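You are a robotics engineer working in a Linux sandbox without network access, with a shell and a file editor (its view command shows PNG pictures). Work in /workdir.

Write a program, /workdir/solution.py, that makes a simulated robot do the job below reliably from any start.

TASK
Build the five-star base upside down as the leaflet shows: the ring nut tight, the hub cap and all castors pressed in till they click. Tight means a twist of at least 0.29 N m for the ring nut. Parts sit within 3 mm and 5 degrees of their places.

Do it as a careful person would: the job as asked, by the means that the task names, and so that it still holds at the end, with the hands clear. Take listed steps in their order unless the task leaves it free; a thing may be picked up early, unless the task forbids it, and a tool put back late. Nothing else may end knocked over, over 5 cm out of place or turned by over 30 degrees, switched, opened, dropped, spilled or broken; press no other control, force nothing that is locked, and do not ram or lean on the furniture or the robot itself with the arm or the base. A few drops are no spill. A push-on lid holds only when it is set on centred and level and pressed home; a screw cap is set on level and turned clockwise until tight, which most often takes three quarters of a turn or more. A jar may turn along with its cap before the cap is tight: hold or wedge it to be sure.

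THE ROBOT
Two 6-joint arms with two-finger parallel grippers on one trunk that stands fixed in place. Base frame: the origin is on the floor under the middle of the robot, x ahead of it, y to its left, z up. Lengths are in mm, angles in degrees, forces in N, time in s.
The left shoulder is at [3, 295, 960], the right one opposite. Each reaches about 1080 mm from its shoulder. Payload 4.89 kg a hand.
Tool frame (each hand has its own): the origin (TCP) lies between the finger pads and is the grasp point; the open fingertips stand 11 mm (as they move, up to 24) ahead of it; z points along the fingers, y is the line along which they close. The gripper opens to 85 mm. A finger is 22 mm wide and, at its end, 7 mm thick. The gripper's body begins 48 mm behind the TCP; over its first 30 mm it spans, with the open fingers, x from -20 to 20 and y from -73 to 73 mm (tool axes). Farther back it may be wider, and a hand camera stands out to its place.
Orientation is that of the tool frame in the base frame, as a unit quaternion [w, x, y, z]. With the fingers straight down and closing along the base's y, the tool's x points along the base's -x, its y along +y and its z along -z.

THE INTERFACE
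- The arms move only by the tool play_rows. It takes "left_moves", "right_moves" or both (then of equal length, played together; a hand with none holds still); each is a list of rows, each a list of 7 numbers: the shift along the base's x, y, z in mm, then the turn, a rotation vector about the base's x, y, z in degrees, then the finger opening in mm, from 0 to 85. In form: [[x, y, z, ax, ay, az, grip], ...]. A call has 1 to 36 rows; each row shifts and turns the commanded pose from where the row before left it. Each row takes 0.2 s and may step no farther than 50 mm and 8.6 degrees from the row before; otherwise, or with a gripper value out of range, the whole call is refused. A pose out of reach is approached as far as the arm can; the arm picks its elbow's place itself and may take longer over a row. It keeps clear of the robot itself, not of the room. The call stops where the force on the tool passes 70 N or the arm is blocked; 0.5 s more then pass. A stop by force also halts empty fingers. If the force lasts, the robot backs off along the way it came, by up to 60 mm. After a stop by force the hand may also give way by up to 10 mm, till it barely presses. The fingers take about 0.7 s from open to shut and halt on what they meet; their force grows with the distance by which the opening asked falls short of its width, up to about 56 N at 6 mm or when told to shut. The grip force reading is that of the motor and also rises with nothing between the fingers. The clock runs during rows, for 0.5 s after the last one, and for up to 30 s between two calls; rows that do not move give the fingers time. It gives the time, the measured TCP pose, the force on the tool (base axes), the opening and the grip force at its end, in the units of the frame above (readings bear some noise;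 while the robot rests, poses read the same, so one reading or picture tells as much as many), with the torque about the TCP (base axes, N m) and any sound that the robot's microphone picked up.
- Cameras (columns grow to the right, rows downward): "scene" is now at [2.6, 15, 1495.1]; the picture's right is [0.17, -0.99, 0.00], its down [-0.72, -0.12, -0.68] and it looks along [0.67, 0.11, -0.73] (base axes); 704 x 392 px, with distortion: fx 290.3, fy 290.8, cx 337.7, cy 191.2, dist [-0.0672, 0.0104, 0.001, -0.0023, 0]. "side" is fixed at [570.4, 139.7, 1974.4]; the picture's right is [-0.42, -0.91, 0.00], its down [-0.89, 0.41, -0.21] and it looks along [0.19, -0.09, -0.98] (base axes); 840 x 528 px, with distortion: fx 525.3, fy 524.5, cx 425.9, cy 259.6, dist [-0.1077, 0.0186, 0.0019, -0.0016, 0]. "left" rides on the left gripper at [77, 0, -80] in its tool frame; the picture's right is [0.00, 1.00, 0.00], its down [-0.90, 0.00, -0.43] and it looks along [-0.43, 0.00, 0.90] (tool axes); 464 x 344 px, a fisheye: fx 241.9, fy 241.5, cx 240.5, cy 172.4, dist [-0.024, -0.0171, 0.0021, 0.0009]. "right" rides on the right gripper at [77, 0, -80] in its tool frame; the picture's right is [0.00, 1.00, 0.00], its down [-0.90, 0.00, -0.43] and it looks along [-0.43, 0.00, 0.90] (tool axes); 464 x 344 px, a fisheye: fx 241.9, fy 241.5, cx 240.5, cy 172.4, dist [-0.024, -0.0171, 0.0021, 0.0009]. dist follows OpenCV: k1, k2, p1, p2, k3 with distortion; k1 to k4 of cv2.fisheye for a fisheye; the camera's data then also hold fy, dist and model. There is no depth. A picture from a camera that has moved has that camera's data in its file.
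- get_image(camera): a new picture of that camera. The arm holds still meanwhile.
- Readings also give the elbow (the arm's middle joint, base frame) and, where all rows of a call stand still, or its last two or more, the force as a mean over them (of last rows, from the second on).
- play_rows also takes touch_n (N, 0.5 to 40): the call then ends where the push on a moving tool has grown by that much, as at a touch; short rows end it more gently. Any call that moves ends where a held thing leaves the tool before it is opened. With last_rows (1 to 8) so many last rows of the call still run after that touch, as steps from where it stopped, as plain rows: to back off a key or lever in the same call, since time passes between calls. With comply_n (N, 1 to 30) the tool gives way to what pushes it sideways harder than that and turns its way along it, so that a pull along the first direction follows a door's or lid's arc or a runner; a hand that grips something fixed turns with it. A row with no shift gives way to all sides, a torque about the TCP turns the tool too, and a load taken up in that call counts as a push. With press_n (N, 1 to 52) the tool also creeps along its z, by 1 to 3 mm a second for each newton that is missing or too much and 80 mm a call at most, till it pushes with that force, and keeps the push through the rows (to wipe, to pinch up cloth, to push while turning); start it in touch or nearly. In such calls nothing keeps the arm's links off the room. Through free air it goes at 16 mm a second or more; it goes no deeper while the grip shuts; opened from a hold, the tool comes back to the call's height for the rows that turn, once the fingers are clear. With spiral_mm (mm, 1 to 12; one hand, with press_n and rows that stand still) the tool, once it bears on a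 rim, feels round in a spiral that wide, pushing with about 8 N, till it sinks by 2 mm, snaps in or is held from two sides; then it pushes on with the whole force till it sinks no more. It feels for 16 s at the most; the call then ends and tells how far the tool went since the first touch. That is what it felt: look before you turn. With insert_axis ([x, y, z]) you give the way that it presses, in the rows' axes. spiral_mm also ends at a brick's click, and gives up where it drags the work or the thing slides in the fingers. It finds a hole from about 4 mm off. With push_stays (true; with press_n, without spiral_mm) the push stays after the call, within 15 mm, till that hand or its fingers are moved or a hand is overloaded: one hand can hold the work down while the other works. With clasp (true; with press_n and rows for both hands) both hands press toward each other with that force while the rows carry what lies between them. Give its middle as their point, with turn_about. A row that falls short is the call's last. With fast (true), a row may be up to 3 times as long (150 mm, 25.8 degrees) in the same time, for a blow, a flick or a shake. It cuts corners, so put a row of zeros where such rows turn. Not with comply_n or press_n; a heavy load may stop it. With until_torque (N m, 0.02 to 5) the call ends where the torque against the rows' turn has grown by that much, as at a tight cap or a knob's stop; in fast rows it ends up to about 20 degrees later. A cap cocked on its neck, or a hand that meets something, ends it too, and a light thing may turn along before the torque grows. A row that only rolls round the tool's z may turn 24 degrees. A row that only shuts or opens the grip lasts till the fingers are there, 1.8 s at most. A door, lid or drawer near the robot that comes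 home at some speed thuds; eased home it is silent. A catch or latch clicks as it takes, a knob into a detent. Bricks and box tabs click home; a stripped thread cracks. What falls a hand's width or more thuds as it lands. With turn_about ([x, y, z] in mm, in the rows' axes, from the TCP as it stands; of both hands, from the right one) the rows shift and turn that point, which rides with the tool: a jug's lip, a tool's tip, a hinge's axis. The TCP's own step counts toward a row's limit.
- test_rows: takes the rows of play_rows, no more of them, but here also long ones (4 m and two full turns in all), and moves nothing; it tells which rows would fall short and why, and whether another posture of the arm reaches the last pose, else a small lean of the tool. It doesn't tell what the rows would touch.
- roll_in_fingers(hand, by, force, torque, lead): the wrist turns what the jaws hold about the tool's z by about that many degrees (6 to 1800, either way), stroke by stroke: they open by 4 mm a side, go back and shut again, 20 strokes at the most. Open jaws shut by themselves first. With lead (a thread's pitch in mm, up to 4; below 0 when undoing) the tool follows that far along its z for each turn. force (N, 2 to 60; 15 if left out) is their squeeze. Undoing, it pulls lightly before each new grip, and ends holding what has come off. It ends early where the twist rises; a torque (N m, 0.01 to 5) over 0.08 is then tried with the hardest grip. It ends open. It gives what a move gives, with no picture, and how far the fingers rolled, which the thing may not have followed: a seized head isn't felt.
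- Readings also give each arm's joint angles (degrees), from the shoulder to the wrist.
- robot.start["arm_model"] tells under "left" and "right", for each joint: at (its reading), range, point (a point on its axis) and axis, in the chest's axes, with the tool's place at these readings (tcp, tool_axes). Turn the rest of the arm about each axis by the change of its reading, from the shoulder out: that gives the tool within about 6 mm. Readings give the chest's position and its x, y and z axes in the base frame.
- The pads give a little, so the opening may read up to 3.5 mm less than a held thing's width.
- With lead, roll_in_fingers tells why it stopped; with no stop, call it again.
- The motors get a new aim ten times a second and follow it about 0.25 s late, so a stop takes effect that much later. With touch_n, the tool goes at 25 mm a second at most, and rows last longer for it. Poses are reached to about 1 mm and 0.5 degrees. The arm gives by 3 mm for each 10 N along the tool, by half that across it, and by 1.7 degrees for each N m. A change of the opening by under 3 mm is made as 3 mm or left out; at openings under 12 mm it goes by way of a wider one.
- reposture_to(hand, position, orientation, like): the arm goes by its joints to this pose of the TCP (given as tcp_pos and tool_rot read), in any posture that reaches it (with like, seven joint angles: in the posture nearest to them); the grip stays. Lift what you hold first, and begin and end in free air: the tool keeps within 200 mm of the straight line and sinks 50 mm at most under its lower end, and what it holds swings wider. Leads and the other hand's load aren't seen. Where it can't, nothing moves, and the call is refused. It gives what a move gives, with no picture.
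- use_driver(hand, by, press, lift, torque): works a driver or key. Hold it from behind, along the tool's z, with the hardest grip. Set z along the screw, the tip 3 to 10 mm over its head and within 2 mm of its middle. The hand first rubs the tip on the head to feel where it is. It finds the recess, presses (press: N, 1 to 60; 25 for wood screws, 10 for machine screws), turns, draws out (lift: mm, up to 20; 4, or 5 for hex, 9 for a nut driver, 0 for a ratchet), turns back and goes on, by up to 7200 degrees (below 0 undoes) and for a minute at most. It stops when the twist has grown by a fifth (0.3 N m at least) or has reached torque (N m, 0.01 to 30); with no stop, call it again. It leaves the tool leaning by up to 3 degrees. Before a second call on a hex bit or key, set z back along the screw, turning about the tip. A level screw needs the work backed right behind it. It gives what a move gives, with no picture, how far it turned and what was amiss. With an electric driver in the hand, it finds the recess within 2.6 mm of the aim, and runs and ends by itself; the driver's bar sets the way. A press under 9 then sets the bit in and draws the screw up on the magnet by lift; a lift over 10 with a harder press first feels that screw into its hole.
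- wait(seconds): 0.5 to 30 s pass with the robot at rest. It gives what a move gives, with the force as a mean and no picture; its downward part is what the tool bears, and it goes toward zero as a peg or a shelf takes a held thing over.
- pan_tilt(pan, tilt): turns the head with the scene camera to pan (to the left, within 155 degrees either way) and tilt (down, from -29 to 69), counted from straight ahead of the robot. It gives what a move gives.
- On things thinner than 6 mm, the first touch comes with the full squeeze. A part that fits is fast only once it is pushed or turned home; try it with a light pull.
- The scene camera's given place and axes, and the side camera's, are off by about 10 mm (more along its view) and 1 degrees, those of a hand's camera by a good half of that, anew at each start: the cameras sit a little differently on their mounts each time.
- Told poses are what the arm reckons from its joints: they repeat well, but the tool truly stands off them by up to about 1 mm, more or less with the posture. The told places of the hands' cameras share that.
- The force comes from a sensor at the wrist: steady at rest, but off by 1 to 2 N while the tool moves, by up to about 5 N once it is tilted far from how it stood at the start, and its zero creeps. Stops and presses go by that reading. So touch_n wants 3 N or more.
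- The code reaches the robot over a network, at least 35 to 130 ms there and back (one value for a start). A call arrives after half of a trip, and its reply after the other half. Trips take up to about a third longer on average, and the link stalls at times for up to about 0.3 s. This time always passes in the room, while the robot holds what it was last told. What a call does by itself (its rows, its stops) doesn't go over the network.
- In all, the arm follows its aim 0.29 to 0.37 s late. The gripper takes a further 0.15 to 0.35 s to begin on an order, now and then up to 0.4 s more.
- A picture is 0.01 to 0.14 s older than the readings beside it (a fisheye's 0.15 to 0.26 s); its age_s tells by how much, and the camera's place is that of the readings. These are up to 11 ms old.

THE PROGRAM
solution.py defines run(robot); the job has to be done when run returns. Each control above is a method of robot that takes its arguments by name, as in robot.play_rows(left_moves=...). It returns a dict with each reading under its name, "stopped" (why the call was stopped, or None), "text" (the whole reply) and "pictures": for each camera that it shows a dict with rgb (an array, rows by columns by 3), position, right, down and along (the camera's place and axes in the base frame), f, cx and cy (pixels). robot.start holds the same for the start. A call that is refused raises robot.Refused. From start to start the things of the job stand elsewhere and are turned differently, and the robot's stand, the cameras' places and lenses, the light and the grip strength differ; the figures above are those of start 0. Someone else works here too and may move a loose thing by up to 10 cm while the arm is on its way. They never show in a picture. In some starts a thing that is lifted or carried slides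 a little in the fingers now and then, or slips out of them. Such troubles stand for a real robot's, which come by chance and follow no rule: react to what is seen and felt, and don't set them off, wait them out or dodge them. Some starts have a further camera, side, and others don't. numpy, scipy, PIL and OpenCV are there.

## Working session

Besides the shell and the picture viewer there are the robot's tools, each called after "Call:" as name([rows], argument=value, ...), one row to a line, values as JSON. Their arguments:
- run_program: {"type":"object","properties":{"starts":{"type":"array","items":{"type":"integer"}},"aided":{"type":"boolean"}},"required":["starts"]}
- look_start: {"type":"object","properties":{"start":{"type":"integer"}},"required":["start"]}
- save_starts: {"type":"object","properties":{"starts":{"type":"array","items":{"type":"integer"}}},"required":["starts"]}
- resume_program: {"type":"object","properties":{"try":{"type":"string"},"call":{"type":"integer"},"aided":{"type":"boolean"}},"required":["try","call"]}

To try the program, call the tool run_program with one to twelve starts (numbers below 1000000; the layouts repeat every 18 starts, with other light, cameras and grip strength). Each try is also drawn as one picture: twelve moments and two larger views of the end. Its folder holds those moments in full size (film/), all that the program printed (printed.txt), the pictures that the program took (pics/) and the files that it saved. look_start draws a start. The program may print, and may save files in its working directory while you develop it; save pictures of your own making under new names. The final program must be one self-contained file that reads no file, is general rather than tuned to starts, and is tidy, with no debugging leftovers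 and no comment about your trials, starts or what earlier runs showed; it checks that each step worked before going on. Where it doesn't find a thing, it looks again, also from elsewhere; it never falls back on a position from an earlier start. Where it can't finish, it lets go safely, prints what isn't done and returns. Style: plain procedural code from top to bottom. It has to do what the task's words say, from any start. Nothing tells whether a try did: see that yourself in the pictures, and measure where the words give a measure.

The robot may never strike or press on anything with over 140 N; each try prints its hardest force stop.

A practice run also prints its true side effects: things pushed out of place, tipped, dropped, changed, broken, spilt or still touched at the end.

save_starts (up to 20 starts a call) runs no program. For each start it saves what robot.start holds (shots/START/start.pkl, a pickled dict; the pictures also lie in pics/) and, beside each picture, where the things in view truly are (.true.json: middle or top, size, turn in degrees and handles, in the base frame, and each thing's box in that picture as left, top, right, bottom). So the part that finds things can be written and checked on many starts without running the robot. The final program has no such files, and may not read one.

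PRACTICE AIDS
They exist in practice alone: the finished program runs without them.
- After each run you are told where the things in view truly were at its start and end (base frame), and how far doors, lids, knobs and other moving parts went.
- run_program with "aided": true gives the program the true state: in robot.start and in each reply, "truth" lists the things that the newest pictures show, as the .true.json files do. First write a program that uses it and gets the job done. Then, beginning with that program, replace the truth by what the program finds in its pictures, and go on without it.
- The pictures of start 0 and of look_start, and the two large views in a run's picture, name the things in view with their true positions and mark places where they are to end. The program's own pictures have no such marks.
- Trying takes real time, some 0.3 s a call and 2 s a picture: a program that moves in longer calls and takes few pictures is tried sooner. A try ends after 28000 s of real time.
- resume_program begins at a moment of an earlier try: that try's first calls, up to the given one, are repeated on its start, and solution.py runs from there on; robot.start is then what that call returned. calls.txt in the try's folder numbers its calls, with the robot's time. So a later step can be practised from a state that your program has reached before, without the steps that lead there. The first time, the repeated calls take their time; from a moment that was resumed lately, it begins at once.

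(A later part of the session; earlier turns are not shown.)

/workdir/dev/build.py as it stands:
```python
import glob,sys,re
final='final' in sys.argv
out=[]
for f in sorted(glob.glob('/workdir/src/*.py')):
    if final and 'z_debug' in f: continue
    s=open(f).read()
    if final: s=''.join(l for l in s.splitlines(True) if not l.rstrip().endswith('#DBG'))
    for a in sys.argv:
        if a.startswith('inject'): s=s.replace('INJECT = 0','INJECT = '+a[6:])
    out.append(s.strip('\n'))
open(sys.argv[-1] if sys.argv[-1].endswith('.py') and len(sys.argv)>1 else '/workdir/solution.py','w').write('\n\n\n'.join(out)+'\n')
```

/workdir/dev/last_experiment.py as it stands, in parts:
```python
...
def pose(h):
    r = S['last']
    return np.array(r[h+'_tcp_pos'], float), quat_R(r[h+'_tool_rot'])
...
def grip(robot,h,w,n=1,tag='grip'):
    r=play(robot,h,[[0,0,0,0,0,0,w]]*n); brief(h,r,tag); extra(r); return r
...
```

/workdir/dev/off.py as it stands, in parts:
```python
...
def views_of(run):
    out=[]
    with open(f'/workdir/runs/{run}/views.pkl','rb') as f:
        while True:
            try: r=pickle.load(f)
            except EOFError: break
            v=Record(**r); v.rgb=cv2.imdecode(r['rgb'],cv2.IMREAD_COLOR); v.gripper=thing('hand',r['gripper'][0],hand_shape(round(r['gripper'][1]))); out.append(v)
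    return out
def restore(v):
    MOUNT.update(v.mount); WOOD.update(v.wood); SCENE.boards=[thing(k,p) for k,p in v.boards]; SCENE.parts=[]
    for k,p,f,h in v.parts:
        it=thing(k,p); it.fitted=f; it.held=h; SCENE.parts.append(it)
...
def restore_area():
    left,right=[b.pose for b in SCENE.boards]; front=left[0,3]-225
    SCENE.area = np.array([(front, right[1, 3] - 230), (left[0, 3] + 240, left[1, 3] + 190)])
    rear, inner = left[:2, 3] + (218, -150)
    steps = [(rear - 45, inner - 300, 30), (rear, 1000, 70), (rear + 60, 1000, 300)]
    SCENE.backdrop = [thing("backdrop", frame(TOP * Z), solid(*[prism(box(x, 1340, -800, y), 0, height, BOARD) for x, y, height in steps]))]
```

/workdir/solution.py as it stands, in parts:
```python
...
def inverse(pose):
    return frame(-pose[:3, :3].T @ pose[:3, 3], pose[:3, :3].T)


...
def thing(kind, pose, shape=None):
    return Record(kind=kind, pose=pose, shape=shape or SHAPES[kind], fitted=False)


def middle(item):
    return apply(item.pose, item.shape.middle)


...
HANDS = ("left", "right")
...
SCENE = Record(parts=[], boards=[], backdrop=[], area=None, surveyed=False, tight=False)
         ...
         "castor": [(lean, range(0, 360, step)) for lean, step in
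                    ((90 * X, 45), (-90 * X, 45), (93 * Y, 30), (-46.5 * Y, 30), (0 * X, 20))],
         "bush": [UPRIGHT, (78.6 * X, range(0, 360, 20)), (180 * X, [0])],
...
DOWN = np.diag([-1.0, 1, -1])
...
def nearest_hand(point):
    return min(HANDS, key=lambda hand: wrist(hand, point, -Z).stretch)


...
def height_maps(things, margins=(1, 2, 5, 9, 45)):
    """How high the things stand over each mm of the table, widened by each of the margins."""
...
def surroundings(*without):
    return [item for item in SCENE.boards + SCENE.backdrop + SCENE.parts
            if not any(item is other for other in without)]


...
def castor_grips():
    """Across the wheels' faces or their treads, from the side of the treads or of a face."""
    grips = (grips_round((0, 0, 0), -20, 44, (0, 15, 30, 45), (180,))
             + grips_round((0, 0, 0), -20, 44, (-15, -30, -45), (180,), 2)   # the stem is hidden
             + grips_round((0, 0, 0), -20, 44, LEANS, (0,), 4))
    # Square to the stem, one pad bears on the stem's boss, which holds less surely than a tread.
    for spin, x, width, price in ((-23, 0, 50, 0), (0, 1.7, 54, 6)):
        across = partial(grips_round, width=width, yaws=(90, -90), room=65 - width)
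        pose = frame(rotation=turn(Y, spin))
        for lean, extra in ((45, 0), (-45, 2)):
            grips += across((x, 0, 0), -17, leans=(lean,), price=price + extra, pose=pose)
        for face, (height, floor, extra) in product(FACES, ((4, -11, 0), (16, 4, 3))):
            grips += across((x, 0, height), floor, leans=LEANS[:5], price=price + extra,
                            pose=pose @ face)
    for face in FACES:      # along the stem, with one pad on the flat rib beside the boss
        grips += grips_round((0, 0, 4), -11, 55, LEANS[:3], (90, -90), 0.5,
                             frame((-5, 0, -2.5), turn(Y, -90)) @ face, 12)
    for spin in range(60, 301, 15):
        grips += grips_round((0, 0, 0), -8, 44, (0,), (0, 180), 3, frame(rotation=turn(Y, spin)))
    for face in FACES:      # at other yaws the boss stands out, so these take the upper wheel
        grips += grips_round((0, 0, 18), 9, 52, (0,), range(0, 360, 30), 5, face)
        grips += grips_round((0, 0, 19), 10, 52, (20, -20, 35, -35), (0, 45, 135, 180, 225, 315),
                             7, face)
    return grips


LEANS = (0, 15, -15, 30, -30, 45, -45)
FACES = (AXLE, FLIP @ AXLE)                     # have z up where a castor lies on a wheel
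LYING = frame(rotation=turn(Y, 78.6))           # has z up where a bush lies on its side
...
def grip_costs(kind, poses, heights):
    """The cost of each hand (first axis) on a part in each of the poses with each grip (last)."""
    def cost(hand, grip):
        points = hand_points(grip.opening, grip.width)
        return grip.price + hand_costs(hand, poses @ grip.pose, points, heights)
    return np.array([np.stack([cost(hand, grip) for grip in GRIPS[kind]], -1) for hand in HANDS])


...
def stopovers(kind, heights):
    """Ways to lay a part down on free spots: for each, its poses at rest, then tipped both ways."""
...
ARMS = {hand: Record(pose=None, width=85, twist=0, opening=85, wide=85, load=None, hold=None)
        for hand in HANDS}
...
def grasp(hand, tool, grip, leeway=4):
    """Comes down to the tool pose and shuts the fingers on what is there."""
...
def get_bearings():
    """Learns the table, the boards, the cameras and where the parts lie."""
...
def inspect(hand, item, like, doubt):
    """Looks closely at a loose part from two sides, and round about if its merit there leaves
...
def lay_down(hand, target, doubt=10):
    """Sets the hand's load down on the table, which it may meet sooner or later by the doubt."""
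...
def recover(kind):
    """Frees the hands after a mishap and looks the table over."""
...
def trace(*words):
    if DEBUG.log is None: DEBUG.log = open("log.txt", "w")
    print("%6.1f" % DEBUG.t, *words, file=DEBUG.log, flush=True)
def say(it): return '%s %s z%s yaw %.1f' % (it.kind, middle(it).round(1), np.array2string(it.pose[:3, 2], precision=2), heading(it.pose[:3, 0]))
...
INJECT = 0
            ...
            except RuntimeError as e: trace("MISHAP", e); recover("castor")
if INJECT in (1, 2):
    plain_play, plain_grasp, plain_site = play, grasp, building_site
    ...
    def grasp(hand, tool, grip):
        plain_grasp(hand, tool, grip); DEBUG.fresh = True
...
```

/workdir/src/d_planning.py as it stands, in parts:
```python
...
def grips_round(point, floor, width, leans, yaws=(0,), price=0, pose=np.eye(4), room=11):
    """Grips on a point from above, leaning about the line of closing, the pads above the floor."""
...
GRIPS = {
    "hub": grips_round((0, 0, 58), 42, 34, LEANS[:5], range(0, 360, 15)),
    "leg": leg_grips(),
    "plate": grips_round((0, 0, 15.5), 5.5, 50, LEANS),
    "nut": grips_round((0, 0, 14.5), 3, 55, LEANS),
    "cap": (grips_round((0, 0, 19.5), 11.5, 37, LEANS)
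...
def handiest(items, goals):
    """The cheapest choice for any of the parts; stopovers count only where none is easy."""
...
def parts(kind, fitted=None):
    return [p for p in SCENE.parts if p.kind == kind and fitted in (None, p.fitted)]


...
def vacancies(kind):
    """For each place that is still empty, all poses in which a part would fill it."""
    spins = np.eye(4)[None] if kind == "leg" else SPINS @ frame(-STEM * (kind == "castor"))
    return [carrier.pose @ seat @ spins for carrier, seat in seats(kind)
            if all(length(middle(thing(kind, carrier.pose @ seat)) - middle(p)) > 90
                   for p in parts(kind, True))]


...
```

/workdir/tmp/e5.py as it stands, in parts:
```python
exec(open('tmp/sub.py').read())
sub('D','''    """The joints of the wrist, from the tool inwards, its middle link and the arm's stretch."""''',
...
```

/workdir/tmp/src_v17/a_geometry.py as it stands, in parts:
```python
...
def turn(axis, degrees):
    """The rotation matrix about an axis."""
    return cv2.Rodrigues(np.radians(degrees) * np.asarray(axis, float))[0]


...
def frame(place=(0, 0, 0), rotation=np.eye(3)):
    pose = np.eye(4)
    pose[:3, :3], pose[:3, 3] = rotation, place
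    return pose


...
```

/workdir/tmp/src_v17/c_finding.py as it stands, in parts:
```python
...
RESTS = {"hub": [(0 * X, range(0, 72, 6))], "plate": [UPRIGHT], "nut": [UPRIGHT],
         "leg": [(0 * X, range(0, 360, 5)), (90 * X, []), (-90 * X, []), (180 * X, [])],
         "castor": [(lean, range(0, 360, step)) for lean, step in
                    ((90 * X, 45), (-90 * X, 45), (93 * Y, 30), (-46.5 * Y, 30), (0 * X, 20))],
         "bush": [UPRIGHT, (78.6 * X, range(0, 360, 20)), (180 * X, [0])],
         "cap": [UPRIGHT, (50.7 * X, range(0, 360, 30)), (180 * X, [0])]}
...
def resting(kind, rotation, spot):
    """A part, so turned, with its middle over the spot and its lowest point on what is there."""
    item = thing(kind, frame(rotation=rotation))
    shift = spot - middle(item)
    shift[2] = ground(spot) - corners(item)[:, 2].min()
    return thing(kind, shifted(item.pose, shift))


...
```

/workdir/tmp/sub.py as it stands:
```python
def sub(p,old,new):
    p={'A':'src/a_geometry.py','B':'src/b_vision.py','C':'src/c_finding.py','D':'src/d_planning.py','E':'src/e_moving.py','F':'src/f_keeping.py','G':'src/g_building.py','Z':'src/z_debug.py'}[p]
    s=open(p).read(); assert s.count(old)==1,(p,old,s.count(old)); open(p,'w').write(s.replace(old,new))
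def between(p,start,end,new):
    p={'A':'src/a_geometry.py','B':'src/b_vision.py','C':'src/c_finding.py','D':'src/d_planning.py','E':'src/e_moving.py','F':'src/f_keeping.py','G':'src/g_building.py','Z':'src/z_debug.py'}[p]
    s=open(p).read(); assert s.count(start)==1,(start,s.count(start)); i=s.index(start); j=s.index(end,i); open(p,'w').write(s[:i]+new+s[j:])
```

```bash
cd /workdir && awk '$1>1150 && $1<1275' runs/022_start66/log.txt | cut -c1-220 | head -90; cat tmp/x1.py
```

```text
1150.6    . l 1 [702.6  86.5 817.2] lean 42 roll 31 F [-0.1  2.8 -2. ] Mz 0.19 w 55.1  
1150.6 choice left 8.5 True 6 castor [679.9  74.3 768.9] z[-0.86 -0.5  -0.05] yaw 30.0
1155.9    . l 11 [674.3  78.6 847.1] lean 6 roll 3 F [ 0.1 -0.1 -0.9] Mz 0.03 w 85.3  
1155.9    view 129 left
1158.5    . l 8 [679.6  79.9 837.6] lean 6 roll 48 F [-0.1  0.1  0.2] Mz 0.02 w 85.3  
1158.5    view 130 left
1158.5 inspect 0.55 castor [669.9  64.6 766.7] z[-0.89 -0.45  0.04] yaw -157.8 moved [-10.   -9.7  -2.2] [-2.4  4.9 -3.2]
1158.5 choice left 8.0 True 6 castor [669.9  64.6 766.7] z[-0.89 -0.45  0.04] yaw -157.8
1162.7    . l 9 [665.2  62.9 823.6] lean 43 roll 49 F [ 0.2 -4.2 -0.6] Mz 0.44 w 55.1  
1165.9    . l 12 touch_=5 [666.3  62.1 772. ] lean 42 roll 49 F [ 0.2 -3.9 -0.5] Mz 0.43 w 55.1  
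1168.1    . l 1 [666.4  62.  772.2] lean 42 roll 49 F [ 0.7 -3.6 -0.7] Mz 0.42 w 43.2  
1174.5    . l 28 [853.3 564.7 859.6] lean 45 roll 51 F [-1.   3.4 -0.2] Mz 0.09 w 43.2  
1174.5    view 131 left
1174.5 hold 0.6 moved [ 0.2 -0.7  1.4] [ 0.7 -0.2  0.4]
1174.5 base 0.76 11 moved [ 0.5 -0.5  0. ] [ 0.  -0.  -0.1]
1174.5 carrier 0 moved [0. 0. 0.] [0. 0. 0.]
1178.3    . l 6 [854.  538.7 846.7] lean 45 roll 53 F [-0.4  3.7 -0.3] Mz 0.06 w 43.2  
1180.7    . l 13 touch_=5 [853.7 541.1 829.1] lean 45 roll 53 F [-1.3  6.4 -0.8] Mz 0.11 w 43.2 the force on the tool changed by as much 
1198.3    . l 3 press_=12 spiral=2 [855.  542.4 827.1] lean 46 roll 53 F [-2.2  3.5  8. ] Mz 0.06 w 43.2  the left tool went since the first touch: [0.7, 0.5, -0.4]
1198.3 left 10.3 [0.9 3. ]
1199.9    . l 4 [855.1 541.8 870.3] lean 46 roll 53 F [-0.9  4.5 -1.2] Mz 0.07 w 43.2  
1201.7    . l 5 [853.7 565.2 860.9] lean 45 roll 51 F [-0.3  4.2 -0.8] Mz 0.04 w 43.2  
1201.7    view 132 left
1201.7 hold 0.6 moved [ 0.  -0.3  0.3] [ 0.3 -0.2  0.1]
1201.7 base 0.74 11 moved [ 0.  -0.7  0. ] [ 0. -0. -0.]
1201.7 carrier 0 moved [-0.1  0.3 -0. ] [0. 0. 0.]
1205.3    . l 6 [853.8 538.9 846.6] lean 46 roll 53 F [-0.9  4.2 -0.5] Mz 0.12 w 43.2  
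1207.8    . l 13 touch_=5 [853.9 540.7 828.3] lean 45 roll 52 F [-0.9  5.9 -0.8] Mz 0.05 w 43.2 the force on the tool changed by as much 
1225.4    . l 3 press_=12 spiral=2 [853.8 541.3 827.1] lean 46 roll 54 F [-2.   4.9  7.5] Mz 0.03 w 43.2  the left tool went since the first touch: [-0.5, 0.2, -0.3]
1225.4 left 10.1 [-0.1  2.2]
1226.9    . l 4 [852.9 540.5 870.1] lean 46 roll 53 F [-0.7  4.7 -1.3] Mz 0.06 w 43.2  
1228.7    . l 5 [853.4 564.5 861. ] lean 46 roll 51 F [-0.4  4.  -0.5] Mz 0.06 w 43.2  
1228.7    view 133 left
1228.7 hold 0.6 moved [-0.5 -0.3 -0.2] [ 0.1 -0.5  0.2]
1228.7 base 0.74 11 moved [0.  0.3 0. ] [ 0.   0.  -0.1]
1228.7 carrier 0 moved [0. 0. 0.] [0. 0. 0.]
1232.1    . l 6 [854.8 539.  846.3] lean 46 roll 53 F [-1.4  4.7 -0.4] Mz 0.17 w 43.2  
1234.8    . l 13 touch_=5 [854.3 541.1 827.2] lean 46 roll 53 F [-1.1  6.5  0.7] Mz 0.07 w 43.2 the force on the tool changed by as much 
1252.2    . l 3 press_=12 spiral=2 [854.6 543.  826.8] lean 47 roll 50 F [1.2 3.3 6.3] Mz 0.13 w 43.2  the left tool went since the first touch: [1.0, 1.9, -0.5]
1252.2 left 9.6 [0.4 4.1]
1253.8    . l 4 [853.3 543.7 870.4] lean 46 roll 52 F [-0.6  4.1 -1. ] Mz 0.05 w 43.2  
1255.6    . l 5 [853.8 564.  861.8] lean 46 roll 50 F [-0.6  3.8 -0.6] Mz 0.08 w 43.2  
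1255.6    view 134 left
1255.6 hold 0.64 moved [0.  0.3 0.1] [-0.2 10.6  0.5]
1255.6 base 0.74 11 moved [-0.1 -0.4  0. ] [ 0.  0. -0.]
1255.6 carrier 0 moved [0. 0. 0.] [0. 0. 0.]
1259.2    . l 6 [854.1 536.7 847.4] lean 35 roll 59 F [-0.5  3.5 -0.3] Mz 0.07 w 43.2  
1262.4    . l 13 touch_=5 [854.3 538.7 823.1] lean 35 roll 59 F [-0.4  3.6  1.2] Mz 0.07 w 43.2 the force on the tool changed by as much 
1262.4 left 4.7 [-0.2  1.4]
1264.2    . l 5 press_=25 [854.5 539.1 822.9] lean 36 roll 59 F [-6.2  2.8 24.2] Mz 0.01 w 43.2  
1265.9    . l 5 press_=40 [855.1 539.5 822.8] lean 36 roll 59 F [-7.5  2.  39.3] Mz 0.0 w 43.2  
1267.7    . l 5 press_=52 [855.3 540.  822.5] lean 37 roll 58 F [-7.5  1.2 50.8] Mz 0.01 w 43.2  
1269.5    . l 5 press_=52 [855.4 540.  822.5] lean 37 roll 58 F [-7.   1.3 50.7] Mz 0.0 w 43.2  
1271.0    . l 4 [854.5 537.6 843.9] lean 36 roll 59 F [-0.8  3.5 -1.2] Mz 0.06 w 43.2  
1271.0 MISHAP the castor didn't go into its place | fitting 1 castor(s)
1272.8    . l 5 [854.6 537.7 913.8] lean 36 roll 59 F [-0.9  3.2 -1.6] Mz 0.07 w 43.2  
1272.8    view 135 left
1272.8 base 0.75 11 moved [ 0.1 -0.2  0. ] [0. 0. 0.]
exec(open('dev/off.py').read())
run=sys.argv[1]; V=views_of(run); ims=[]; labs=[]
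for i in map(int,sys.argv[2:]):
    v=V[i]; restore(v)
    held=[p for p in SCENE.parts if p.held]
    eye=camera(v)
    it=held[0] if held else min([p for p in SCENE.parts if not p.fitted],key=lambda p:angle_between(unit(middle(p)-eye[:3,3]),eye[:3,2]))
    a=overlay(v,[it],SCENE.parts,zoom=4,crop=420,gam=0.55)
    im=cv2.resize((255*(v.rgb/255.)**0.55).astype(np.uint8),None,fx=4,fy=4,interpolation=cv2.INTER_CUBIC); c=project(v,middle(it))*4
    ims+=[cv2.getRectSubPix(im,(420,420),(float(c[0]),float(c[1]))),a]; labs+=[i,i]
mont(ims,4,labels=labs)
```

```bash
cd /workdir && python3 tmp/x1.py 022_start66 129 130 131 134 2>&1 | tail -3
```

```text
(no output)
```

View /workdir/tmp/v.png

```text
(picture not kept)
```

```bash
cd /workdir && sed -n 175,275p src/c_finding.py
```

```text
        shift = spot - centre + np.r_[pitch * (peak - np.array(score.shape) // 2), 0]
        return score[peak], thing(kind, shifted(pose, shift))

    def settle(poses, lean):
        fitted, tried = [], []
        for _, item in sorted(map(slide, poses), key=first, reverse=True):
            if len(tried) < 2 and all(length(corners(item) - c).max() > 8 for c in tried):
                tried.append(corners(item))
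                tilt = min(lean, 2) if item.pose[2, 2] > 0.999 else lean
                edges = fit([item], views, others, (5, 5, 4, tilt, tilt, 8), reaches=(7, 4, 3, 2))
                buried = np.max(ground(corners(item), 8) - corners(item)[:, 2])
                fitted.append((edges * slide(item.pose)[0] * ramp(buried, 20, 4), item))
        return max(fitted, key=first)

    lean = 8 if kind == "castor" else 3 if kind in ("bush", "cap") else 1
    best = settle([rival.pose for rival in rivals], lean)
    if kind in ("bush", "cap") or (kind == "castor" and best[0] < 0.55):
        for rest, yaws in RESTS[kind]:
            poses = [resting(kind, turn(Z, yaw) @ turn(rest, 1), spot).pose for yaw in yaws]
            best = max(best, settle(poses, lean), key=first)
    if best[0] < 0.15:
        return best
    if kind == "castor":
        for batches in castor_poses(best[1].pose):
            best = max(best, *(settle(poses, 8) for poses in batches), key=first)
            if best[0] > 0.5:
                break
        return best
    if best[0] < 0.55:
        merit, item = settle(perched(best[1]), 5)
        best = (merit, item) if merit > 1.15 * best[0] else best
    if kind == "leg" and (best[0] < 0.55 or best[1].pose[2, 2] < 0.99):
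        best = settle([right_way_round(best[1], views, others).pose], 3)
    level_off(best[1], views, others)
    return best


def level_off(item, views, others):
    """Sets a part exactly as it rests on level ground, if the views agree as well with that."""
    level = at_rest(item)
    if length(corners(level) - corners(item)).max() < 6:
        score = fit([level], views, others, FLAT, reaches=(4, 2.5, 2))
        if score > 0.92 * fit([item], views, others, [1] * 6, reaches=(2,)):
            item.pose = level.pose


def search(kind, views, others, count, area, rise=0):
    """Looks through the views for up to count parts of a kind, besides the things known."""
    left, found = guesses(kind, views, others, area, rise), []
    for _ in range(count + 6):
        if not left or sum(merit > 0.5 for merit, _ in found) == count:
            break
        spot, known = left[0].spot, others + [item for _, item in found]
        rivals = [thing(kind, shifted(resting(kind, guess.rotation, spot).pose, rise * Z))
                  for guess in left if length(guess.spot - spot) < 20][:16]
        merit, item = recognise(rivals, views, known, 24)
        left = [guess for guess in left if length(guess.spot - spot) > 24]
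        trace("   search", rise, round(merit, 2), say(item))  #DBG
        if merit > (0.4 if rise else 0.3) and not any(clash(item, other) for other in known):
            found.append((merit, item))
            item.merit = merit  #DBG
            footprint = cv2.convexHull(np.float32(corners(item)[:, :2]))
            left = [g for g in left if cv2.pointPolygonTest(footprint, g.spot[:2], True) < -8]
    return [item for _, item in sorted(found, key=first, reverse=True)[:count]]


def clash(item, other):
    """Whether a good part of one thing lies within the other, so that they can't both be there."""
    points = apply(inverse(other.pose) @ item.pose, 0.7 * skin(item) + 0.3 * item.shape.middle)
    outside = np.maximum.reduceat(points @ other.shape.normals.T - other.shape.offsets,
                                  other.shape.firsts, axis=1)
    return np.mean(outside.min(1) < 0) > 0.3


def find_furniture(views):
    """Finds the table's front edge and the two boards with what stands on them."""
    points = lattice(np.array([780, 140, TOP + 9.0]), (370, 800), 2)
    warmth = mosaic(views, points, "warmth")[0]
    brown = np.uint8((warmth > 0.22) & (warmth < 0.7))
    for operation, size in ((cv2.MORPH_OPEN, 5), (cv2.MORPH_CLOSE, 25)):
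        brown = cv2.morphologyEx(brown, operation, np.ones((size, size)))
    lines = cv2.findContours(brown, cv2.RETR_EXTERNAL, cv2.CHAIN_APPROX_SIMPLE)[0]
    if len(lines) < 2:
        raise RuntimeError("the boards aren't in sight")
    poses = []
    for line in sorted(lines, key=cv2.contourArea)[-2:]:
        centre, _, yaw = cv2.minAreaRect(np.float32(points[line[:, 0, 1], line[:, 0, 0], :2]))
        poses.append(frame([*centre, TOP], turn(Z, wrapped(yaw, 90))))
    right, left = sorted(poses, key=lambda pose: pose[1, 3])
    SCENE.boards = [thing("leg board", left), thing("castor board", right)]
    warmth, seen = mosaic(views, points - 9 * Z, "warmth")
    wood = ((warmth > -0.15) & (seen > 0))[:, 250:550].mean(1)
    front = points[np.argmax(wood > 0.5), 0, 0]
    SCENE.area = np.array([(front, right[1, 3] - 230), (left[0, 3] + 240, left[1, 3] + 190)])
    # What lies behind the boards is not part of the job.
    rear, inner = left[:2, 3] + (218, -150)
    steps = [(rear - 45, inner - 300, 30), (rear, 1000, 70), (rear + 60, 1000, 300)]
    SCENE.backdrop = [thing("backdrop", frame(TOP * Z), solid(
        *[prism(box(x, 1340, -800, y), 0, height, BOARD) for x, y, height in steps]))]
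```

```bash
cd /workdir && cat > tmp/x14.py <<'E'
import re,glob,numpy as np
rows=[]
for f in sorted(glob.glob('runs/01[4-9]_*/log.txt')+glob.glob('runs/02*/log.txt')):
    prev=None
    for l in open(f):
        m=re.match(r'\s*([\d.]+) inspect ([\d.]+) castor \[(.*?)\] z\[(.*?)\] yaw (\S+) moved \[(.*?)\] \[(.*?)\]',l)
        if m:
            p=np.array(m[3].split(),float); z=np.array(m[4].split(),float); yaw=float(m[5])
            # on face: x axis level and square to z
            hz=np.degrees(np.arctan2(z[1],z[0])); d=(yaw-hz+180)%360-180
            face=abs(abs(d)-90)<25 and abs(z[2])<0.3
            if not face and z[2]<0.97: rows.append((f.split('/')[1],m[1],m[2],p,z[2],round(d),m[7]))
for r in rows: print(r[0],r[1],r[2],r[3],'zz',r[4],'d',r[5],'turn',r[6])
E
python3 tmp/x14.py | grep -v 022_start66 | cut -c1-120
```

```text
016_start36 758.7 0.7 [645.7  96.8 764.6] zz 0.33 d 179 turn 11.5 21.1  0.7
017_start40 1209.0 0.0 [812.4 267.4 768.6] zz 0.68 d 174 turn   83.7 -133.2   14.3
018_start43 769.0 0.71 [690.2 432.2 764.6] zz 0.35 d -177 turn -18.6  14.1  -8.2
019_start50 683.8 0.72 [692.6  75.7 765.5] zz 0.33 d -180 turn -13.3  20.1   8. 
019_start50 929.2 0.64 [735.  458.6 765.4] zz 0.34 d 179 turn 10.3 21.6  7.7
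021_start57 846.8 0.05 [673.3  82.6 767.2] zz 0.69 d -177 turn  -94.1   67.3 -117.1
```

```bash
cd /workdir && grep -v "    \. " runs/019_start50/log.txt | awk '($1>640 && $1<720) || ($1>890 && $1<970)' | cut -c1-170; grep -v "    \. " runs/018_start43/log.txt | awk '($1>725 && $1<800)' | cut -c1-170
```

```text
 645.1    view 79 right
 648.0    view 80 right
 648.0 inspect 0.67 castor [965.8 -23.9 765.5] z[ 0.03 -1.    0.  ] yaw -178.4 moved [ 21.5   3.7 -20. ] [-29.8 -96.1 105.2]
 648.0 choice right 20.9 False 202 castor [965.8 -23.9 765.5] z[ 0.03 -1.    0.  ] yaw -178.4
 671.1 choice left 1.0 True 1 castor [687.1  71.6 768.1] z[0.63 0.36 0.69] yaw -150.3
 681.2    view 81 left
 683.8    view 82 left
 683.8 inspect 0.72 castor [692.6  75.7 765.5] z[0.75 0.58 0.33] yaw -141.9 moved [ 5.5  4.1 -2.6] [-13.3  20.1   8. ]
 683.8 choice left 2.1 True 1 castor [692.6  75.7 765.5] z[0.75 0.58 0.33] yaw -141.9
 699.7    view 83 left
 699.7 hold 0.59 moved [-0.9  0.3 -1.3] [-0.7  0.9 -0. ]
 699.7 base 0.63 11 moved [-0.1  0.2  0. ] [-0. -0.  1.]
 699.7 carrier 0.94 moved [-0.2 -0.  -0. ] [0. 0. 0.]
 706.4 left 5.0 [0.2 0.1]
 713.4    view 84 left
 713.4 base 0.67 11 moved [ 0.2 -0.2  0. ] [-0.  -0.  -0.3]
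 713.4 confirm 0.5 moved [0.6 0.7 1. ] [-0.1  0.  -0.1]
 713.4 choice right 5.1 True 14 castor [ 830.3 -316.2  765.5] z[-0.42 -0.88 -0.24] yaw 156.3
 894.0    view 100 left
 894.0 base 0.73 11 moved [ 0.6  1.6 -0. ] [-0.   0.   0.3]
 894.0 confirm 0.72 moved [0.5 0.1 0.7] [-0.4  0.1  0.5]
 894.0 choice left 17.6 True 58 castor [966.5  67.  761.7] z[-0.88 -0.47  0.02] yaw 118.3
 899.2    view 101 left
 902.1    view 102 left
 902.1 inspect 0.7 castor [965.9  67.4 761.7] z[-0.88 -0.47 -0.01] yaw 117.8 moved [-0.5  0.5 -0. ] [ 1.3 -1.2 -0.5]
 902.1 choice left 20.6 False 202 castor [965.9  67.4 761.7] z[-0.88 -0.47 -0.01] yaw 117.8
 922.9 choice left 1.0 True 1 castor [727.1 462.9 768.1] z[ 0.63 -0.36  0.69] yaw 150.1
 926.5    view 103 left
 929.2    view 104 left
 929.2 inspect 0.64 castor [735.  458.6 765.4] z[ 0.87 -0.35  0.34] yaw 157.4 moved [ 7.9 -4.4 -2.7] [10.3 21.6  7.7]
 929.2 choice left 2.5 True 2 castor [735.  458.6 765.4] z[ 0.87 -0.35  0.34] yaw 157.4
 945.5    view 105 left
 945.5 hold 0.62 moved [ 0.2  0.9 -0.9] [-0.1 -0.6 -0.6]
 945.5 base 0.7 11 moved [-1.5  0.9 -0. ] [ 0.   0.  -1.2]
 945.5 carrier 0.94 moved [ 0.3 -0.   0. ] [0. 0. 0.]
 952.1 left 3.4 [0.4 0.2]
 961.2    view 106 left
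 961.2 base 0.65 11 moved [0.3 0.4 0. ] [-0. -0. -0.]
 961.2 confirm 0.65 moved [1.2 0.  1.1] [0.2 0.1 0.3]
 968.2 end True hub [801.  294.1 776.7] z[0. 0. 1.] yaw 4.9
 968.2 end True plate [800.5 293.5 778.7] z[0. 0. 1.] yaw 4.9
 968.2 end True leg [685.9 363.7 755. ] z[0. 0. 1.] yaw 149.0
 968.2 end True leg [699.2 205.5 755.1] z[0. 0. 1.] yaw -138.8
 968.2 end True leg [830.8 424.8 754.8] z[0. 0. 1.] yaw 77.1
 968.2 end True leg [852.9 170.1 754.9] z[0. 0. 1.] yaw -67.5
 968.2 end True leg [933.3 305.7 754.8] z[0. 0. 1.] yaw 4.9
 968.2 end True castor [908.9  80.3 811.1] z[0. 0. 1.] yaw 172.6
 968.2 end True castor [620.  161.8 811.4] z[0. 0. 1.] yaw -63.8
 968.2 end True castor [601.2 432.2 811.2] z[0. 0. 1.] yaw -75.6
 968.2 end True castor [1031.2  333.7  810.8] z[0. 0. 1.] yaw -99.7
 968.2 end True castor [871.5 523.  810.9] z[0. 0. 1.] yaw -162.9
 968.2 end True nut [801.  294.1 796.4] z[0. 0. 1.] yaw 4.9
 968.2 end True bush [851.8 516.7 763.1] z[0. 0. 1.] yaw 17.1
 968.2 end True bush [1027.   313.8  763. ] z[0. 0. 1.] yaw 4.9
 968.2 end True bush [605.2 412.5 763.4] z[0. 0. 1.] yaw 14.0
 968.2 end True bush [888.8  82.9 763.3] z[0. 0. 1.] yaw 22.5
 968.2 end True bush [628.2 143.4 763.6] z[0. 0. 1.] yaw -18.8
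 968.2 end True cap [800.5 294.  813.3] z[0. 0. 1.] yaw 64.9
 732.6    view 88 left
 732.6 base 0.77 11 moved [0.6 0.2 0. ] [ 0. -0. -0.]
 732.6 confirm 0.84 moved [0.4 0.1 0.4] [-0.2  0.2  0.3]
 732.6 choice left 22.3 False 158 castor [951.4 -26.2 761.3] z[ 0.46  0.89 -0.01] yaw 152.9
 738.9    view 89 left
 742.0    view 90 left
 742.0 inspect 0.69 castor [953.  -26.1 761.3] z[0.47 0.88 0.01] yaw 151.7 moved [ 1.6  0.2 -0. ] [ 0.8 -1.5 -1.1]
 742.0 choice left 21.5 False 158 castor [953.  -26.1 761.3] z[0.47 0.88 0.01] yaw 151.7
 762.1 choice left 1.0 True 1 castor [685.1 424.  768.1] z[0.36 0.63 0.69] yaw -120.2
 766.2    view 91 left
 769.0    view 92 left
 769.0 inspect 0.71 castor [690.2 432.2 764.6] z[0.59 0.73 0.35] yaw -125.7 moved [ 5.1  8.2 -3.5] [-18.6  14.1  -8.2]
 769.0 choice left 2.0 True 1 castor [690.2 432.2 764.6] z[0.59 0.73 0.35] yaw -125.7
 783.2    view 93 left
 783.2 hold 0.72 moved [-0.1 -0.3 -0.9] [0.2 1.  0.6]
 783.2 base 0.74 11 moved [-0.8  0.4  0. ] [-0.  -0.  -0.2]
 783.2 carrier 0.92 moved [-0.2 -0.  -0. ] [0. 0. 0.]
 789.7 left 4.4 [-0.1  0.3]
 796.8    view 94 left
 796.8 base 0.73 11 moved [-0.1  0.1  0. ] [ 0.  -0.  -0.1]
 796.8 confirm 0.57 moved [ 0.3 -0.   0.5] [ 0.1  0.1 -0.3]
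 796.8 choice left 11.3 False 39 castor [935.5  26.3 761. ] z[ 0.74 -0.67  0.  ] yaw -132.0
```

```bash
cd /workdir && cp -r src tmp/src_v18 && cat dev/off.py | head -60 && cat > tmp/x15.py <<'E'
exec(open('dev/off.py').read())
import time
V=views_of('022_start66'); restore(V[-1]); restore_area()
RESTS["castor"][2]=(110*Y,RESTS["castor"][2][1]); RESTS["castor"][3]=(-70*Y,RESTS["castor"][3][1])
if len(sys.argv)>1:
    for y in (17,-17): GRIPS["castor"]+=grips_round((-1.6,y,0),-6,52,(45,-45),(90,-90),float(sys.argv[1]),frame(rotation=turn(Y,-110)))
it=parts("castor",False)[0]
goals=np.concatenate(vacancies("castor"))
for spot in ([670,283,740],[680,70,740],[880,-100,740]):
  for yaw,th in ((0,110),(60,105),(120,115),(180,110),(270,112),(30,140),(200,170),(90,200)):
    it.pose=resting("castor",turn(Z,yaw)@turn(Y,th),np.array(spot,float)).pose
    t=time.time(); c=handiest([it],goals)
    print(spot,yaw,th,c.hand,round(c.cost,1),c.direct,[g is c.grip for g in GRIPS["castor"]].index(True),'->',c.target[:3,3].round(),c.target[2,:3].round(2),round(time.time()-t,1))
E
(python3 tmp/x15.py > tmp/a.txt 2>&1 &); python3 tmp/x15.py 5 > tmp/b.txt 2>&1; sleep 3; grep -v "^ .*choice" tmp/a.txt | cut -c1-120; echo; grep -v "^ .*choice" tmp/b.txt | cut -c1-120
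```

```text
import os; os.environ["OMP_NUM_THREADS"]=os.environ["OPENBLAS_NUM_THREADS"]="1"
import glob,pickle,sys,time,cv2; cv2.setNumThreads(1)
for f in sorted(glob.glob('/workdir/src/[a-y]_*.py')): exec(compile(open(f).read(),f,'exec'))
sys.path.insert(0,'/workdir/dev')
from show import mont
from scipy.spatial.transform import Rotation as Rot
np.set_printoptions(suppress=True,linewidth=200,precision=2)
def qR(q): return Rot.from_quat([q[1],q[2],q[3],q[0]]).as_matrix()
def load(run):
    out=[]
    for name,h,r in pickle.load(open(glob.glob(f'/workdir/runs/{run}/shots.pkl')[0],'rb')):
        v=new_view(h,r['pictures'][h],frame(r[h+'_tcp_pos'],qR(r[h+'_tool_rot'])),r[h+'_gripper_width']); v.name=name; v.truth=r.get('truth',[]); out.append(v)
    return out
def overlay(v,items,others=(),zoom=3,crop=None,found=False,gam=0.75):
    im=cv2.resize((255*(v.rgb/255.)**gam).astype(np.uint8),None,fx=zoom,fy=zoom,interpolation=cv2.INTER_CUBIC)
    for it in items:
        l=outline(v,it,list(others) or items)
        if not len(l.points): continue
        for p,w in zip(project(v,apply(it.pose,l.points)),l.weight):
            cv2.circle(im,tuple(int(x) for x in np.round((p+0.5)*zoom-0.5)),1,(255,0,0) if w==1 else (0,255,0),-1)
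    if crop:
        c=(project(v,middle(items[0]))*zoom).astype(int); im=cv2.getRectSubPix(im,(crop,crop),(float(c[0]),float(c[1])))
    return im
def mountvec(h): return np.r_[MOUNT[h][:3,3],turn_vector(MOUNT[h][:3,:3])]
def say(it): return '%s %s z%s yaw %.1f'%(it.kind,middle(it).round(1),it.pose[:3,2].round(2),heading(it.pose[:3,0]))
def truehub(V): 
    t=[t for v in V for t in v.truth if 'hub' in t['name']][0]; return thing('hub',frame([*t['centre'][:2],740],turn(Z,t['yaw']+90)))
def usecal(s):
    c=pickle.load(open('/workdir/tmp/cal.pkl','rb'))[s]; MOUNT.update(c[0]); WOOD.update(c[1])

import json
def truths(s):
    T={}
    for f in glob.glob(f'/workdir/shots/{s}/pics/*.true.json'):
        d=json.load(open(f))
        for t in (d if isinstance(d,list) else d['things']): T[(t['name'],tuple(t['centre']))]=t
    return list(T.values())
def boxcentre(it):
    c=apply(it.pose,it.shape.corners); return (c.min(0)+c.max(0))/2

def views_of(run):
    out=[]
    with open(f'/workdir/runs/{run}/views.pkl','rb') as f:
        while True:
            try: r=pickle.load(f)
            except EOFError: break
            v=Record(**r); v.rgb=cv2.imdecode(r['rgb'],cv2.IMREAD_COLOR); v.gripper=thing('hand',r['gripper'][0],hand_shape(round(r['gripper'][1]))); out.append(v)
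    return out
def restore(v):
    MOUNT.update(v.mount); WOOD.update(v.wood); SCENE.boards=[thing(k,p) for k,p in v.boards]; SCENE.parts=[]
    for k,p,f,h in v.parts:
        it=thing(k,p); it.fitted=f; it.held=h; SCENE.parts.append(it)
def showv(run,idx,cols=3,zoom=1.3,over=True):
    V=views_of(run); ims=[]
    for i in idx:
        restore(V[i]); ims.append(overlay(V[i],SCENE.parts if over and WOOD else [],zoom=zoom))
    mont(ims,cols,labels=idx); return V

VERBOSE=False
def trace(*w):
[670, 283, 740] 0 110 left inf True 0 -> [875. 519. 812.] [-0. -0.  1.] 2.1
[670, 283, 740] 60 105 left 23.6 True 12 -> [836. 508. 812.] [0. 0. 1.] 2.0
[670, 283, 740] 120 115 left inf True 0 -> [875. 519. 812.] [-0. -0.  1.] 2.0
[670, 283, 740] 180 110 left inf True 0 -> [875. 519. 812.] [-0. -0.  1.] 2.0
[670, 283, 740] 270 112 left inf True 0 -> [875. 519. 812.] [-0. -0.  1.] 2.0
[670, 283, 740] 30 140 left inf True 0 -> [875. 519. 812.] [-0. -0.  1.] 2.0
[670, 283, 740] 200 170 left inf True 0 -> [875. 519. 812.] [-0. -0.  1.] 2.0
[670, 283, 740] 90 200 right 14.4 False 26 -> [685.  62. 762.] [0. 1. 0.] 2.0
[680, 70, 740] 0 110 left inf True 0 -> [875. 519. 812.] [-0. -0.  1.] 2.0
[680, 70, 740] 60 105 left 13.6 True 12 -> [836. 508. 812.] [0. 0. 1.] 2.0
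[680, 70, 740] 120 115 left inf True 0 -> [875. 519. 812.] [-0. -0.  1.] 2.0
[680, 70, 740] 180 110 left inf True 0 -> [875. 519. 812.] [-0. -0.  1.] 2.0
[680, 70, 740] 270 112 left inf True 0 -> [875. 519. 812.] [-0. -0.  1.] 2.0
[680, 70, 740] 30 140 right 28.0 False 202 -> [685.  62. 762.] [ 0. -1.  0.] 2.0
[680, 70, 740] 200 170 right 25.9 False 70 -> [685.  62. 762.] [0. 1. 0.] 2.0
[680, 70, 740] 90 200 left 17.9 False 121 -> [731. 466. 768.] [0.94 0.   0.34] 2.0
[880, -100, 740] 0 110 left inf True 0 -> [875. 519. 812.] [-0. -0.  1.] 2.1
[880, -100, 740] 60 105 right 28.6 False 162 -> [685.  62. 762.] [0. 1. 0.] 2.1
[880, -100, 740] 120 115 left inf True 0 -> [875. 519. 812.] [-0. -0.  1.] 2.1
[880, -100, 740] 180 110 left inf True 0 -> [875. 519. 812.] [-0. -0.  1.] 2.0
[880, -100, 740] 270 112 left inf True 0 -> [875. 519. 812.] [-0. -0.  1.] 2.0
[880, -100, 740] 30 140 left inf True 0 -> [875. 519. 812.] [-0. -0.  1.] 2.0
[880, -100, 740] 200 170 left inf True 0 -> [875. 519. 812.] [-0. -0.  1.] 2.0
[880, -100, 740] 90 200 right 18.7 False 121 -> [685.  62. 768.] [0.94 0.   0.34] 2.0

[670, 283, 740] 0 110 left 24.4 False 221 -> [685.  62. 762.] [0. 1. 0.] 2.1
[670, 283, 740] 60 105 left 23.6 True 12 -> [836. 508. 812.] [0. 0. 1.] 2.1
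[670, 283, 740] 120 115 left 24.2 False 227 -> [731. 466. 762.] [ 0. -1.  0.] 2.1
[670, 283, 740] 180 110 left 24.3 False 227 -> [731. 466. 762.] [ 0. -1.  0.] 2.1
[670, 283, 740] 270 112 left 24.2 False 224 -> [731. 466. 762.] [ 0. -1.  0.] 2.1
[670, 283, 740] 30 140 left 36.6 False 138 -> [685.  62. 766.] [-0.94  0.   -0.34] 2.1
[670, 283, 740] 200 170 left 37.9 False 135 -> [731. 466. 766.] [-0.94  0.   -0.34] 2.1
[670, 283, 740] 90 200 right 14.4 False 26 -> [685.  62. 762.] [0. 1. 0.] 2.1
[680, 70, 740] 0 110 left 24.3 False 227 -> [731. 466. 762.] [ 0. -1.  0.] 2.0
[680, 70, 740] 60 105 left 13.6 True 12 -> [836. 508. 812.] [0. 0. 1.] 2.1
[680, 70, 740] 120 115 left 24.2 False 227 -> [731. 466. 762.] [ 0. -1.  0.] 2.1
[680, 70, 740] 180 110 left 24.3 False 221 -> [685.  62. 762.] [0. 1. 0.] 2.1
[680, 70, 740] 270 112 left 36.5 False 140 -> [731. 466. 766.] [-0.94  0.   -0.34] 2.1
[680, 70, 740] 30 140 right 25.5 False 224 -> [685.  62. 762.] [ 0. -1.  0.] 2.1
[680, 70, 740] 200 170 right 25.9 False 70 -> [685.  62. 762.] [0. 1. 0.] 2.1
[680, 70, 740] 90 200 left 17.9 False 121 -> [731. 466. 768.] [0.94 0.   0.34] 2.1
[880, -100, 740] 0 110 left 24.7 False 221 -> [685.  62. 762.] [0. 1. 0.] 2.1
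[880, -100, 740] 60 105 left 24.2 False 222 -> [731. 466. 762.] [0. 1. 0.] 2.1
[880, -100, 740] 120 115 right 25.0 False 222 -> [685.  62. 762.] [0. 1. 0.] 2.1
[880, -100, 740] 180 110 left 24.8 False 227 -> [731. 466. 762.] [ 0. -1.  0.] 2.1
[880, -100, 740] 270 112 left 24.2 False 224 -> [731. 466. 762.] [ 0. -1.  0.] 2.1
[880, -100, 740] 30 140 left 44.2 False 225 -> [731. 466. 766.] [-0.94  0.   -0.34] 2.1
[880, -100, 740] 200 170 left inf True 0 -> [875. 519. 812.] [-0. -0.  1.] 2.1
[880, -100, 740] 90 200 right 18.7 False 121 -> [685.  62. 768.] [0.94 0.   0.34] 2.1
```

```bash
cd /workdir && cat > tmp/e6.py <<'E'
exec(open('tmp/sub.py').read())
sub('C','''(93 * Y, 30), (-46.5 * Y, 30), (0 * X, 20))],''','''(110 * Y, 30), (-70 * Y, 30), (0 * X, 20))],''')
sub('D','''                             7, face)
    return grips
''','''                             7, face)
    for y in (17, -17):     # on its treads with the hood up, by one wheel and the hood's edge
        grips += grips_round((-1.6, y, 0), -6, 52, LEANS[5:], (90, -90), 5,
                             frame(rotation=turn(Y, -110)))
    return grips
''')
sub('Z','''if INJECT in (1, 2):''','''if INJECT == 5:
    def build():
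        try: get_bearings()
        except RuntimeError: get_bearings()
        def shift_to(item, want, doubt):
            for rnd in range(2):
                heights = height_maps(surroundings(item)); rests = stopovers("castor", heights)
                rests = rests[[want(r[0, 0]) for r in rests]]
                costs = grip_costs("castor", rests, heights) + grip_costs("castor", item.pose[None], heights)[:, None, None]
                h, r, t, s, g = np.unravel_index(np.argmin(costs), costs.shape); hand, grip = HANDS[h], GRIPS["castor"][g]; arm = ARMS[hand]
                trace("test", hand, round(costs.min(), 1), g, say(item))
                if not np.isfinite(costs.min()): return False
                if not rnd: inspect(hand, item, (item.pose @ grip.pose)[:3, :3], 0.45)
            grasp(hand, item.pose @ grip.pose, grip); arm.load, arm.hold = item, inverse(arm.pose) @ item.pose; arm.origins = [thing("castor", item.pose)]
            trace("gripped", arm.width)
            lay_down(hand, rests[r, t, s]); trace("expected", say(item))
            return True
        for item in parts("castor")[:4]:
            try:
                if not any(item is p for p in SCENE.parts): continue
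                for _ in range(2):
                    if shift_to(item, lambda p: p[2, 0] < -0.9, 0.45): shift_to(item, lambda p: abs(p[2, 1]) > 0.9, 0.45)
                inspect(nearest_hand(middle(item)), item, DOWN, 0.45)
            except RuntimeError as e: trace("MISHAP", e); recover("castor")
if INJECT in (1, 2):''')
sub('Z','INJECT = 0','INJECT = 5')
E
python3 tmp/e6.py && python3 dev/build.py && grep -n "^INJECT" solution.py
```

```text
1827:INJECT = 5
```

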